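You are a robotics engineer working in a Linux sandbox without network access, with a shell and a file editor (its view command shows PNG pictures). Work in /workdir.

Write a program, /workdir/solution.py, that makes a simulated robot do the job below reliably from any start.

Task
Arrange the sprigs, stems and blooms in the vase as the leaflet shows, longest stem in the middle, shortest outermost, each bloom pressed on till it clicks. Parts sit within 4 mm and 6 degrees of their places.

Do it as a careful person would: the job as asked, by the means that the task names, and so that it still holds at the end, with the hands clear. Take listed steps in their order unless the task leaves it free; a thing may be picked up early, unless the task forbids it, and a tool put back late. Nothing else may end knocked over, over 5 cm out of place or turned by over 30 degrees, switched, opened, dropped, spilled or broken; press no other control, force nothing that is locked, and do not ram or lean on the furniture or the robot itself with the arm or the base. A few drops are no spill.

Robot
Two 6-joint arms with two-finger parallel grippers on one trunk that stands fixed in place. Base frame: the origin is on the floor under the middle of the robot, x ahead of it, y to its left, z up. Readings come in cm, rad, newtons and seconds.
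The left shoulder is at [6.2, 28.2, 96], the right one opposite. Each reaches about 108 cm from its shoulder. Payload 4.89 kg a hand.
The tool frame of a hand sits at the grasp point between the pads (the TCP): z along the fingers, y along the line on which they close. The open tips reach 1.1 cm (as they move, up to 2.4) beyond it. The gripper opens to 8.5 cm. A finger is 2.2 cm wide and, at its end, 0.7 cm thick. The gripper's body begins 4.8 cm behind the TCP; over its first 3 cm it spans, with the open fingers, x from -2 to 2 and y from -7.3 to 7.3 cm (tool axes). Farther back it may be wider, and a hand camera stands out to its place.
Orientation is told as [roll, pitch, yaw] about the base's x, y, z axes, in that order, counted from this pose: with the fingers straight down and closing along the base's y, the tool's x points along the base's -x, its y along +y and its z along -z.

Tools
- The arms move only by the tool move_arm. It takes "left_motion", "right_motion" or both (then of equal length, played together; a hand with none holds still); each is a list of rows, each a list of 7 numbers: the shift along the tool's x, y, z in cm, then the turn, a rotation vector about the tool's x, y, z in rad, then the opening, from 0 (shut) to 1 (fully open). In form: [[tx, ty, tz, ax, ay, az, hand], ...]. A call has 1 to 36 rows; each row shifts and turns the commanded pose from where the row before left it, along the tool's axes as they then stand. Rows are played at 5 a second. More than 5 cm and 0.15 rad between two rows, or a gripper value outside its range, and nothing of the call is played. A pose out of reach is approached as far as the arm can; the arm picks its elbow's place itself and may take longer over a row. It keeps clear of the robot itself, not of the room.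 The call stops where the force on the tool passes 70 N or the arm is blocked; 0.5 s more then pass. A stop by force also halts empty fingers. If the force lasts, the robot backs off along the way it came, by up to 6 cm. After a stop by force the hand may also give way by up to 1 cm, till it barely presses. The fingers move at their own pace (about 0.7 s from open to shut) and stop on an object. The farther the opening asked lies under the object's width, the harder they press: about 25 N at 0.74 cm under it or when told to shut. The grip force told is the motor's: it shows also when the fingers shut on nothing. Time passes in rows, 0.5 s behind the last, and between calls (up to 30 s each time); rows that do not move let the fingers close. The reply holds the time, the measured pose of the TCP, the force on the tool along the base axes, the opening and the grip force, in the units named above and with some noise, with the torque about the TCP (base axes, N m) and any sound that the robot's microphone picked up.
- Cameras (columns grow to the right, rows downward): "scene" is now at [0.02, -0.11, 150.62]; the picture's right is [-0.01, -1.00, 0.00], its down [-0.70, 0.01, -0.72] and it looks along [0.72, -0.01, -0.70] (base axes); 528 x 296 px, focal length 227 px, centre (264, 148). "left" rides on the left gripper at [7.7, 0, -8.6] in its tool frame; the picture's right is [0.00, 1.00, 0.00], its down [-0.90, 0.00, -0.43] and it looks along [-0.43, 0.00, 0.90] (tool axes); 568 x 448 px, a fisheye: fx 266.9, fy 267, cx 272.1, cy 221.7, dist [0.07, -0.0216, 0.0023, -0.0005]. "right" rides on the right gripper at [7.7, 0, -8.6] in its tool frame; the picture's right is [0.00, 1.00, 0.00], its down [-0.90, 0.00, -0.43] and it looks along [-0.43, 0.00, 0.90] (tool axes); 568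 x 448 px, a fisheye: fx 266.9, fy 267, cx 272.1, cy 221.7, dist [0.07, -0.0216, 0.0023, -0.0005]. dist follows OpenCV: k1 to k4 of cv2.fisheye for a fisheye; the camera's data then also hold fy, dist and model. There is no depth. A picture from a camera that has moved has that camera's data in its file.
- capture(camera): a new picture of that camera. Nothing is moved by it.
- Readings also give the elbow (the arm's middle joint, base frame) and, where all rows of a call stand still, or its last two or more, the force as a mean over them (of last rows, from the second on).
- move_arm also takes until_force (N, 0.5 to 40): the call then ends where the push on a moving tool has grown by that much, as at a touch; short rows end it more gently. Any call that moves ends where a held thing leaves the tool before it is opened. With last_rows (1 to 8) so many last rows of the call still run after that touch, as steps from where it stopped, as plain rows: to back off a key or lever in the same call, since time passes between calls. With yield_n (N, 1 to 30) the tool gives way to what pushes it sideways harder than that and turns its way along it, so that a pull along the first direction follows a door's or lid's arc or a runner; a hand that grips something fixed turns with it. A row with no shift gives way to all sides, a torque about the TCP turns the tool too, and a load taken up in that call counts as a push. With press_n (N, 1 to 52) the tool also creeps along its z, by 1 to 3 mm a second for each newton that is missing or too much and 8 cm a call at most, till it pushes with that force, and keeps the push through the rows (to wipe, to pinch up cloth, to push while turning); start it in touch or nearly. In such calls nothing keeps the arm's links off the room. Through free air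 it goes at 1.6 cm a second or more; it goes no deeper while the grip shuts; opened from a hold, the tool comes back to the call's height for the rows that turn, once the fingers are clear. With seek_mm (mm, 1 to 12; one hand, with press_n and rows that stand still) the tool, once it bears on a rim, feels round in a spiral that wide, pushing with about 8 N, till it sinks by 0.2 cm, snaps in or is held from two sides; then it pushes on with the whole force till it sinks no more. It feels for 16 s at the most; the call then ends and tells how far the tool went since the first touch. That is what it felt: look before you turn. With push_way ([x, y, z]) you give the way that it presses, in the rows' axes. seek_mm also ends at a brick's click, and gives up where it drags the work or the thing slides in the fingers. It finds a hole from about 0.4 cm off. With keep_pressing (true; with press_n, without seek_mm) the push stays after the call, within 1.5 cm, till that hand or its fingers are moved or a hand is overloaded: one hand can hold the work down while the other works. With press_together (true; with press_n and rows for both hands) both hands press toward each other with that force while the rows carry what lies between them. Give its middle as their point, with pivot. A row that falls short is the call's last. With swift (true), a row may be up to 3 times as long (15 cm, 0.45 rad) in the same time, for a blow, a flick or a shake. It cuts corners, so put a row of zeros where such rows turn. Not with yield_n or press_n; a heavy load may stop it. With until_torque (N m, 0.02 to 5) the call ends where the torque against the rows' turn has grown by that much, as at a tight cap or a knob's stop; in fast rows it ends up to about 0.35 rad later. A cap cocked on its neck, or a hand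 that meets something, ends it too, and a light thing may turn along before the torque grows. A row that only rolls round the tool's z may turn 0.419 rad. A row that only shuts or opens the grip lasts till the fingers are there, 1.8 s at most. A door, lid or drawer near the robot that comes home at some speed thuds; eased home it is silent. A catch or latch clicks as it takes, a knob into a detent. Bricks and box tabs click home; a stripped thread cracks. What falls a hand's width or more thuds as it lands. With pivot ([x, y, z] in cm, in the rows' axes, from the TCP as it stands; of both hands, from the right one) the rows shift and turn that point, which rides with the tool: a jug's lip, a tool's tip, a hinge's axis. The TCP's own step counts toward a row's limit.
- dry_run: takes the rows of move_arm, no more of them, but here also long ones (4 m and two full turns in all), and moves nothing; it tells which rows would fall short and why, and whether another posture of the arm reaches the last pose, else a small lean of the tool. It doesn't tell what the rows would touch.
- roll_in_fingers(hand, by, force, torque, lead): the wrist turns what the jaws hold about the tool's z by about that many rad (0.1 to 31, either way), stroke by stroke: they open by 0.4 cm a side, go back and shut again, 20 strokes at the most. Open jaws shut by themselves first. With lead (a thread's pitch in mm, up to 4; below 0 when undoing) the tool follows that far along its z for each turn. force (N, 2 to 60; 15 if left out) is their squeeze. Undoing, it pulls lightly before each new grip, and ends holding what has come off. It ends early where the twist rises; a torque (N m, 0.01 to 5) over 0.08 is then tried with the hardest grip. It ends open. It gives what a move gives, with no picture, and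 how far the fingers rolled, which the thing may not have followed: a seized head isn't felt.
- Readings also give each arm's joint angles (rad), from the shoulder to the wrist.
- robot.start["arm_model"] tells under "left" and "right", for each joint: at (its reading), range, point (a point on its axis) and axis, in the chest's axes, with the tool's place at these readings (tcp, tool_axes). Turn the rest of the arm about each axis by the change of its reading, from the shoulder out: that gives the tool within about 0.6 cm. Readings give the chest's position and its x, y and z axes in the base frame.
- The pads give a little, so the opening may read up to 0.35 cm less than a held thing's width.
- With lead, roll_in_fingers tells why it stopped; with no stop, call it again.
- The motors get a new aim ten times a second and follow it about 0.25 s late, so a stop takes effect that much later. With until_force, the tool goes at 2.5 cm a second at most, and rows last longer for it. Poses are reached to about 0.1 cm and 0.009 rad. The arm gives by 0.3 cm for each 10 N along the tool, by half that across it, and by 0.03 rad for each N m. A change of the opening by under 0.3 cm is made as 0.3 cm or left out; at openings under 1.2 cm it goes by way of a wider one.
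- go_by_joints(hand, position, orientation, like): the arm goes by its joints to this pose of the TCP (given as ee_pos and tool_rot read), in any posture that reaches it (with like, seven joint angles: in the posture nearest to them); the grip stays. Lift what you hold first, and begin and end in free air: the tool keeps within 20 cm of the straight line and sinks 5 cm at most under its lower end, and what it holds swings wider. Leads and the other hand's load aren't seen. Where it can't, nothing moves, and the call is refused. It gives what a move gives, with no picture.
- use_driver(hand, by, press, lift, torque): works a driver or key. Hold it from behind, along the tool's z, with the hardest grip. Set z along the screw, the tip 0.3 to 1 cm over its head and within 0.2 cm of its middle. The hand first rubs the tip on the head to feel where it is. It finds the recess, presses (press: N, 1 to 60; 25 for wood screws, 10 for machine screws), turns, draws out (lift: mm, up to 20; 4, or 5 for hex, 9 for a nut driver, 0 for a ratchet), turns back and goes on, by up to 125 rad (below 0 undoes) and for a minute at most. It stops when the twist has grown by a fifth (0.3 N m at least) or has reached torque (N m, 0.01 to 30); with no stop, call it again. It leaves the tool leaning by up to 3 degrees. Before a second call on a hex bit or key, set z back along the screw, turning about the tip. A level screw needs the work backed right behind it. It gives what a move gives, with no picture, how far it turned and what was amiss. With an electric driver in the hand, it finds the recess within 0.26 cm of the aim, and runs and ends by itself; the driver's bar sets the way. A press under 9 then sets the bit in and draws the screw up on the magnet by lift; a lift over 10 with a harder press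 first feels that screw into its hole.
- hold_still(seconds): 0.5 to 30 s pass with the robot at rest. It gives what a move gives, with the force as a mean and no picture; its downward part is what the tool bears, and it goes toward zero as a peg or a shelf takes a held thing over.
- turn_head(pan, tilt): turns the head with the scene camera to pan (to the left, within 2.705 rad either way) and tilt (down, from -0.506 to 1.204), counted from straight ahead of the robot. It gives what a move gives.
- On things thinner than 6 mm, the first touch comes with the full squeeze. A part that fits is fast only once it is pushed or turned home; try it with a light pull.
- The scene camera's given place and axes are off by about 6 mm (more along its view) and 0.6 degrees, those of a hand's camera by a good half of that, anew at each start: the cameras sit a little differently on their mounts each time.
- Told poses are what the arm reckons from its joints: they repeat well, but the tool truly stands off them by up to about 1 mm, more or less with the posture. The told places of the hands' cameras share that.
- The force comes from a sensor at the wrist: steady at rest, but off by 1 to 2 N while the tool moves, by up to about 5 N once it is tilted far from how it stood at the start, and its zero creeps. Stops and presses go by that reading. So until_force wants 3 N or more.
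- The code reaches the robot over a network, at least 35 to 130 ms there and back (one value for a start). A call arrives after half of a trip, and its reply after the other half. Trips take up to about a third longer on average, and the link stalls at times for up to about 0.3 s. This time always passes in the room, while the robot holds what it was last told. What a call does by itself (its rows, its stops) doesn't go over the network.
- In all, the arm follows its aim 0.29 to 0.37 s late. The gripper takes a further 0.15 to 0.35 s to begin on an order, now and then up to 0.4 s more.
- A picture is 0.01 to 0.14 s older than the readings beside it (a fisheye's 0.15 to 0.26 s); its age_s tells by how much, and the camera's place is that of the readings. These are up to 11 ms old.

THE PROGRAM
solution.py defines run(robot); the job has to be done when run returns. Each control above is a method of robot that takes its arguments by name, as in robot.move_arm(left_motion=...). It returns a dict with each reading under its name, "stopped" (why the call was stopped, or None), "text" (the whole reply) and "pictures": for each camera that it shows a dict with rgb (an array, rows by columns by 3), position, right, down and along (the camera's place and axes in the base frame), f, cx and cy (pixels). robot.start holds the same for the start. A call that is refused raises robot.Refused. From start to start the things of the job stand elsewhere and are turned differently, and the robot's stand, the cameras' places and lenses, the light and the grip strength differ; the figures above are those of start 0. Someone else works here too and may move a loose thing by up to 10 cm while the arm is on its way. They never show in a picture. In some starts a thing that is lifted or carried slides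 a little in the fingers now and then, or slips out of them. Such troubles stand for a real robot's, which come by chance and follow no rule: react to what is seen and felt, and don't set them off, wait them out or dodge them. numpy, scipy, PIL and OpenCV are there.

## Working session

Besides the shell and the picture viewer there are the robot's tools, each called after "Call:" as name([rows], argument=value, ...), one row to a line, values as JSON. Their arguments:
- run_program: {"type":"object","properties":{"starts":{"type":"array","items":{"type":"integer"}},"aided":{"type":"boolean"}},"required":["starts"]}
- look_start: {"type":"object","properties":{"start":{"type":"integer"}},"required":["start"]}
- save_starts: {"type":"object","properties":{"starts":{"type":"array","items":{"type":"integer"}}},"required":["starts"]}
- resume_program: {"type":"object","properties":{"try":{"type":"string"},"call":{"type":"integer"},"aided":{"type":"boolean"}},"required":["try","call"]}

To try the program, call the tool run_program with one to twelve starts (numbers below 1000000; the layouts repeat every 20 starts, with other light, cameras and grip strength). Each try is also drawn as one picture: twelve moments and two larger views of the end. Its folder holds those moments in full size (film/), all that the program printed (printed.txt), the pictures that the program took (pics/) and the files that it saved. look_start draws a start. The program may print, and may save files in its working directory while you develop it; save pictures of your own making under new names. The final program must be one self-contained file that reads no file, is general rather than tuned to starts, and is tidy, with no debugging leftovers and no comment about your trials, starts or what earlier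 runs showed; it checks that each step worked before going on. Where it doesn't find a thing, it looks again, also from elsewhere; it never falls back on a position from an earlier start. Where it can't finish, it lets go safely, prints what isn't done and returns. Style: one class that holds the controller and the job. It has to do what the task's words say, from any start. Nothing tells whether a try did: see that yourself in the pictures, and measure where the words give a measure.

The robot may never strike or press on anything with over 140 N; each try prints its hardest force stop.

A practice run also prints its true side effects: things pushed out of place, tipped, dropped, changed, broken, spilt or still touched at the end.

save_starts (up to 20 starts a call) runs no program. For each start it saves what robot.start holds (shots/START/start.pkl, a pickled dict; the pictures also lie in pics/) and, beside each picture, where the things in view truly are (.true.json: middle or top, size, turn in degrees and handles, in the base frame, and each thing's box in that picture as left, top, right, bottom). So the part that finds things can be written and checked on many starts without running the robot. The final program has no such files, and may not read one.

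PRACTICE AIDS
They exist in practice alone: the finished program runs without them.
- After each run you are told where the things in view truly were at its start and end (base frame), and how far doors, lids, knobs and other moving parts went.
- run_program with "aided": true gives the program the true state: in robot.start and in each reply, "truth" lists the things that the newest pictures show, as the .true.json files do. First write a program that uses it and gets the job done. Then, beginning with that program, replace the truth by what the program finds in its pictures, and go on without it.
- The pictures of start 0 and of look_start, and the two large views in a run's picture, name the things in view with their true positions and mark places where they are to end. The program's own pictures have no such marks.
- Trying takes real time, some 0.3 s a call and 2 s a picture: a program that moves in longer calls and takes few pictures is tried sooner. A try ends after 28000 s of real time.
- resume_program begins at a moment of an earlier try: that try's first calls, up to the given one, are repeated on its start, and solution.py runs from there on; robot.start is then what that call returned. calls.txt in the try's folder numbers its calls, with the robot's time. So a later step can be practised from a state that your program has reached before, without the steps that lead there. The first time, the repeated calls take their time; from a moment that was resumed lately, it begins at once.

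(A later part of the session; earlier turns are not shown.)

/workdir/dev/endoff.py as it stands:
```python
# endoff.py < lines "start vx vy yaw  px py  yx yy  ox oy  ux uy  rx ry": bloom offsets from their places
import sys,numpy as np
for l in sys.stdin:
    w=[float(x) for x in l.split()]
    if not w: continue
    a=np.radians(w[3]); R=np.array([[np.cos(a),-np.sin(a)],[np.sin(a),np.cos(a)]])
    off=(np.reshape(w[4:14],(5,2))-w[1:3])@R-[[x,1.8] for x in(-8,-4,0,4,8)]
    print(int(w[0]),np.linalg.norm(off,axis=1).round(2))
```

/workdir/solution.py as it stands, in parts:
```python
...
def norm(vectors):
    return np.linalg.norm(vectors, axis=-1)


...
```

```bash
cd /workdir && md5sum solution.py /tmp/final_037.py && cat > /tmp/e37.txt <<'EOF'
124 79.0 0.3 7 70.9 1.0 74.8 1.6 78.7 2.0 82.8 2.6 86.8 3.2
122 81.2 8.7 54 75.1 3.2 77.3 6.6 79.8 9.9 82.2 13.0 84.4 16.2
126 81.3 3.2 9 73.0 3.8 77.0 4.5 81.2 5.1 85.0 5.5 88.9 6.2
128 82.4 11.3 -8 74.7 14.0 78.6 13.8 82.7 13.2 86.6 12.4 90.6 12.1
129 77.6 4.2 -105 81.4 11.4 80.4 7.6 79.3 3.8 78.3 0.1 77.3 -4.1
131 77.1 12.2 62 71.8 6.0 73.6 9.2 75.5 13.1 77.2 16.5 79.3 20.1
135 84.1 7.0 71 79.9 -0.1 81.1 3.7 82.5 7.4 83.8 11.3 85.0 15.0
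136 83.3 8.8 75 79.5 1.4 80.6 5.4 81.8 9.3 82.5 13.0 83.7 17.0
138 84.1 12.3 -86 85.4 20.3 85.7 16.6 86.1 12.3 86.2 8.4 86.5 4.4
120 69.3 3.6 -105 73.0 10.8 72.0 7.0 71.0 3.1 70.1 -0.8 68.9 -4.6
123 85.3 10.5 39 78.0 6.9 81.2 9.3 84.1 11.8 87.3 14.4 90.4 16.8
125 74.3 1.0 -165 82.5 1.2 78.7 0.2 74.6 -0.9 71.0 -1.8 67.1 -2.8
EOF
echo blooms; python3 dev/endoff.py < /tmp/e37.txt
python3 - <<'EOF'
import numpy as np
np.set_printoptions(precision=2,suppress=True,linewidth=200)
V={int(l.split()[0]):[float(x) for x in l.split()[1:4]] for l in open('/tmp/e37.txt')}
ST={124:[86.8,3.2,74.8,1.6,78.8,2.0,82.8,2.6,70.9,1.0],122:[84.4,16.2,77.4,6.5,79.8,9.9,82.2,13.0,75.1,3.2],126:[88.9,6.2,85.0,5.5,81.1,5.0,77.0,4.4,73.1,3.8],
128:[74.7,14.1,78.6,13.7,82.7,13.2,86.6,12.4,90.6,12.1],129:[77.3,-4.1,80.5,7.6,79.3,3.8,78.3,0,81.4,11.4],131:[79.3,20.1,73.7,9.4,75.5,13.1,77.3,16.5,71.8,6.0],
135:[79.9,-.1,81.2,3.7,82.5,7.5,83.8,11.3,85.0,15.1],136:[79.5,1.4,82.5,13.0,81.7,9.2,80.6,5.4,83.7,16.9],138:[85.4,20.3,86.2,8.4,86.0,12.4,85.7,16.5,86.5,4.4],
120:[68.9,-4.6,70.1,-.8,71.0,3.1,72.1,7.0,73.0,10.8],123:[78.0,6.8,87.3,14.4,84.2,11.8,81.1,9.4,90.4,16.9],125:[67.1,-2.8,71.0,-1.8,74.7,-.8,78.7,.2,82.5,1.2]}
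SP={124:[85.0,-1.1,-25,73.7,-2.5,-148,79.3,-1.6,-104],122:[86.2,12.6,-31,83.4,7.7,-143,79.9,2.3,127],126:[87.5,2.1,-102,75.9,.2,-156,81.7,1.5,-106],
128:[87.9,8.7,-85,76.5,10.0,-164,82.3,9.4,-151],129:[74.1,-1.3,113,77.2,10.1,109,75.6,5.0,-102],131:[81.8,16.6,-45,76.5,6.0,-147,78.6,11.0,12],
135:[87.9,12.1,-13,84.7,.7,-154,86.6,6.6,-134],136:[84.0,2.8,-107,87.0,13.6,112,85.6,8.6,-130],138:[82.0,6.0,13,81.9,18.0,168,82.2,12.2,-175],
120:[65.8,-2.0,113,68.4,9.9,20,67.2,4.6,-102],123:[91.4,12.9,-92,81.9,4.5,74,87.1,9.1,-140],125:[68.0,1.4,125,79.3,4.5,54,73.8,3.5,-95]}
def R(d): a=np.radians(d); return np.array([[np.cos(a),-np.sin(a)],[np.sin(a),np.cos(a)]])
B=np.array([[x,1.8] for x in(-8,-4,0,4,8)]); F=np.array([[x,-2.2] for x in(-6,0,6)])
own=[];st=[]
for s,v in V.items():
    for p in np.reshape(ST[s],(5,2)): st.append(np.linalg.norm(B@R(v[2]).T+v[:2]-p,axis=1).min())
    for x,y,d in np.reshape(SP[s],(3,3)):
        o=np.array([x,y])-(F@R(v[2]).T+v[:2]); o=o[np.linalg.norm(o,axis=1).argmin()]; own.append(o@R(d))
own=np.array(own); print('stems max',max(st).round(2))
print('sprig middle in its own axes: mean',own.mean(0),'raw max',np.linalg.norm(own,axis=1).max().round(2),'rest max',np.linalg.norm(own-own.mean(0),axis=1).max().round(2))
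EOF
grep -nE "log\(|pickle|open\(|truth" solution.py; grep -n "print(" solution.py
```

```text
fff61c5134343aee186140972b853f16  solution.py
fff61c5134343aee186140972b853f16  /tmp/final_037.py
blooms
124 [0.13 0.01 0.12 0.06 0.16]
122 [0.1  0.12 0.15 0.11 0.06]
126 [0.14 0.16 0.22 0.11 0.04]
128 [0.2  0.18 0.13 0.13 0.13]
129 [0.06 0.03 0.08 0.23 0.11]
131 [0.05 0.31 0.06 0.2  0.03]
135 [0.16 0.1  0.21 0.12 0.15]
136 [0.14 0.07 0.24 0.16 0.07]
138 [0.12 0.2  0.24 0.04 0.06]
120 [0.13 0.07 0.05 0.12 0.07]
123 [0.06 0.16 0.12 0.03 0.13]
125 [0.13 0.12 0.23 0.1  0.06]
stems max 0.16
sprig middle in its own axes: mean [-0.36  0.  ] raw max 0.53 rest max 0.27
810:            light = np.log(self.sample(view, view.rgb.mean(-1), points) + 15)
2067:        print("Not done: " + "; ".join(undone) if undone else "All parts are in their places.")
```

View /workdir/runs/037_start131/film.png

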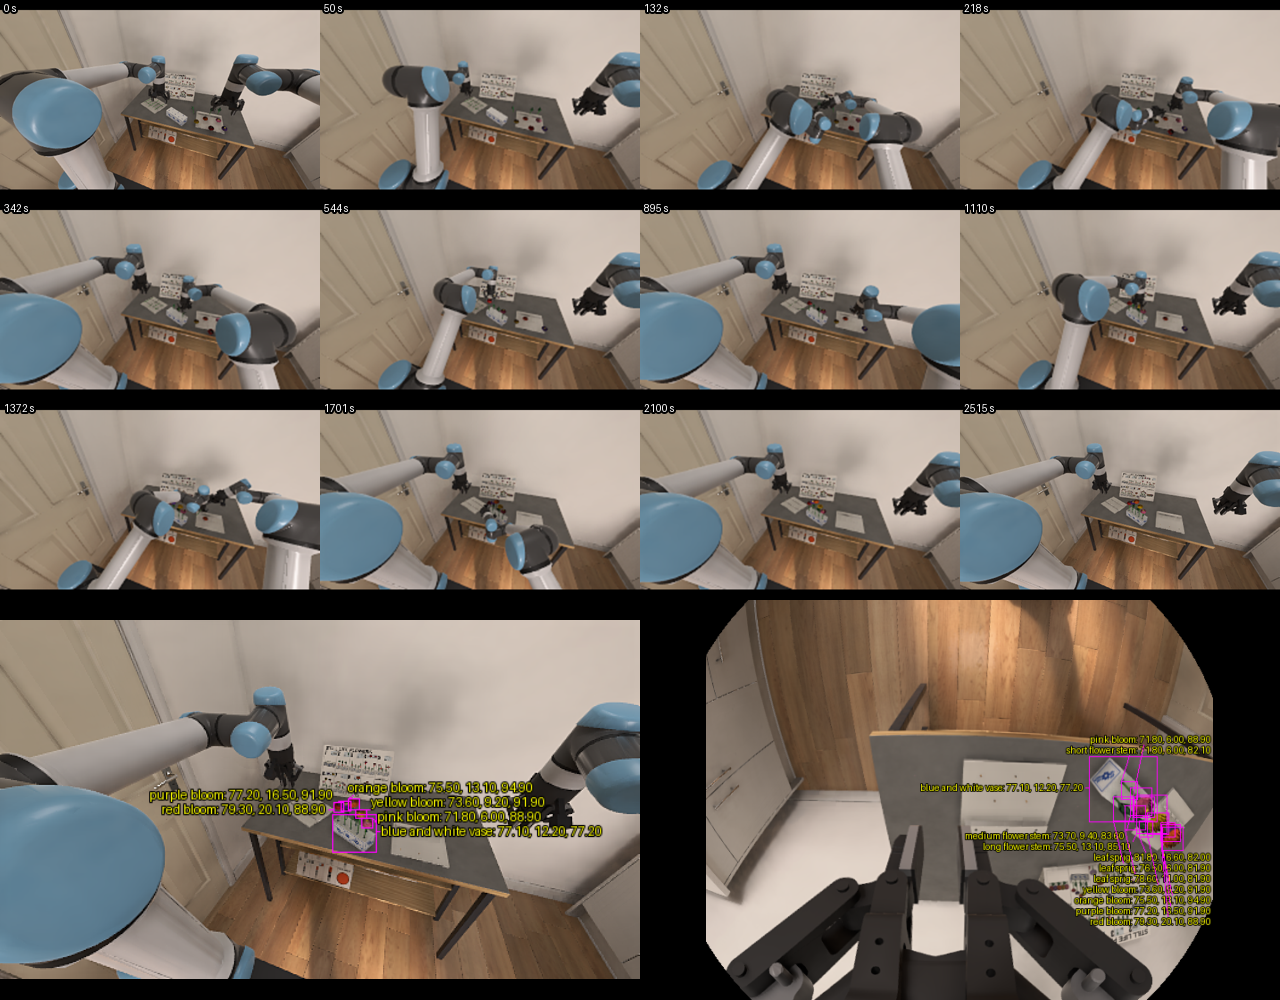

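```bash
cd /workdir && for d in runs/002_start1 runs/003_start0 runs/004_start12; do echo "$d calls $(wc -l < $d/calls.txt) truth-uses $(grep -c truth $d/solution.py) lines $(wc -l < $d/solution.py)"; done; grep -l "Not done" runs/0{26,30,31,34,35,37}_*/printed.txt; ls -d runs/0{26,30,31,34,35}_* | wc -l; tail -3 runs/026_start61/printed.txt | cut -c1-250; md5sum solution.py
```

```text
runs/002_start1 calls  truth-uses  lines 
runs/003_start0 calls 26 truth-uses 0 lines 51
runs/004_start12 calls 72 truth-uses 2 lines 133
runs/026_start61/printed.txt
runs/030_start79/printed.txt
runs/031_start88/printed.txt
runs/035_start104/printed.txt
56
Not done: a short stem isn't in its place; a pink bloom isn't in its place; a red bloom isn't in its place; a medium stem isn't in its place; a medium stem isn't in its place; a yellow bloom isn't in its place; a purple bloom isn't in its place; a lo
real 1577 cpu 167 sim 723.5 calls 299
fff61c5134343aee186140972b853f16  solution.pybash: runs/002_start1/calls.txt: No such file or directory
grep: runs/002_start1/solution.py: No such file or directory
bash: runs/002_start1/solution.py: No such file or directory
```

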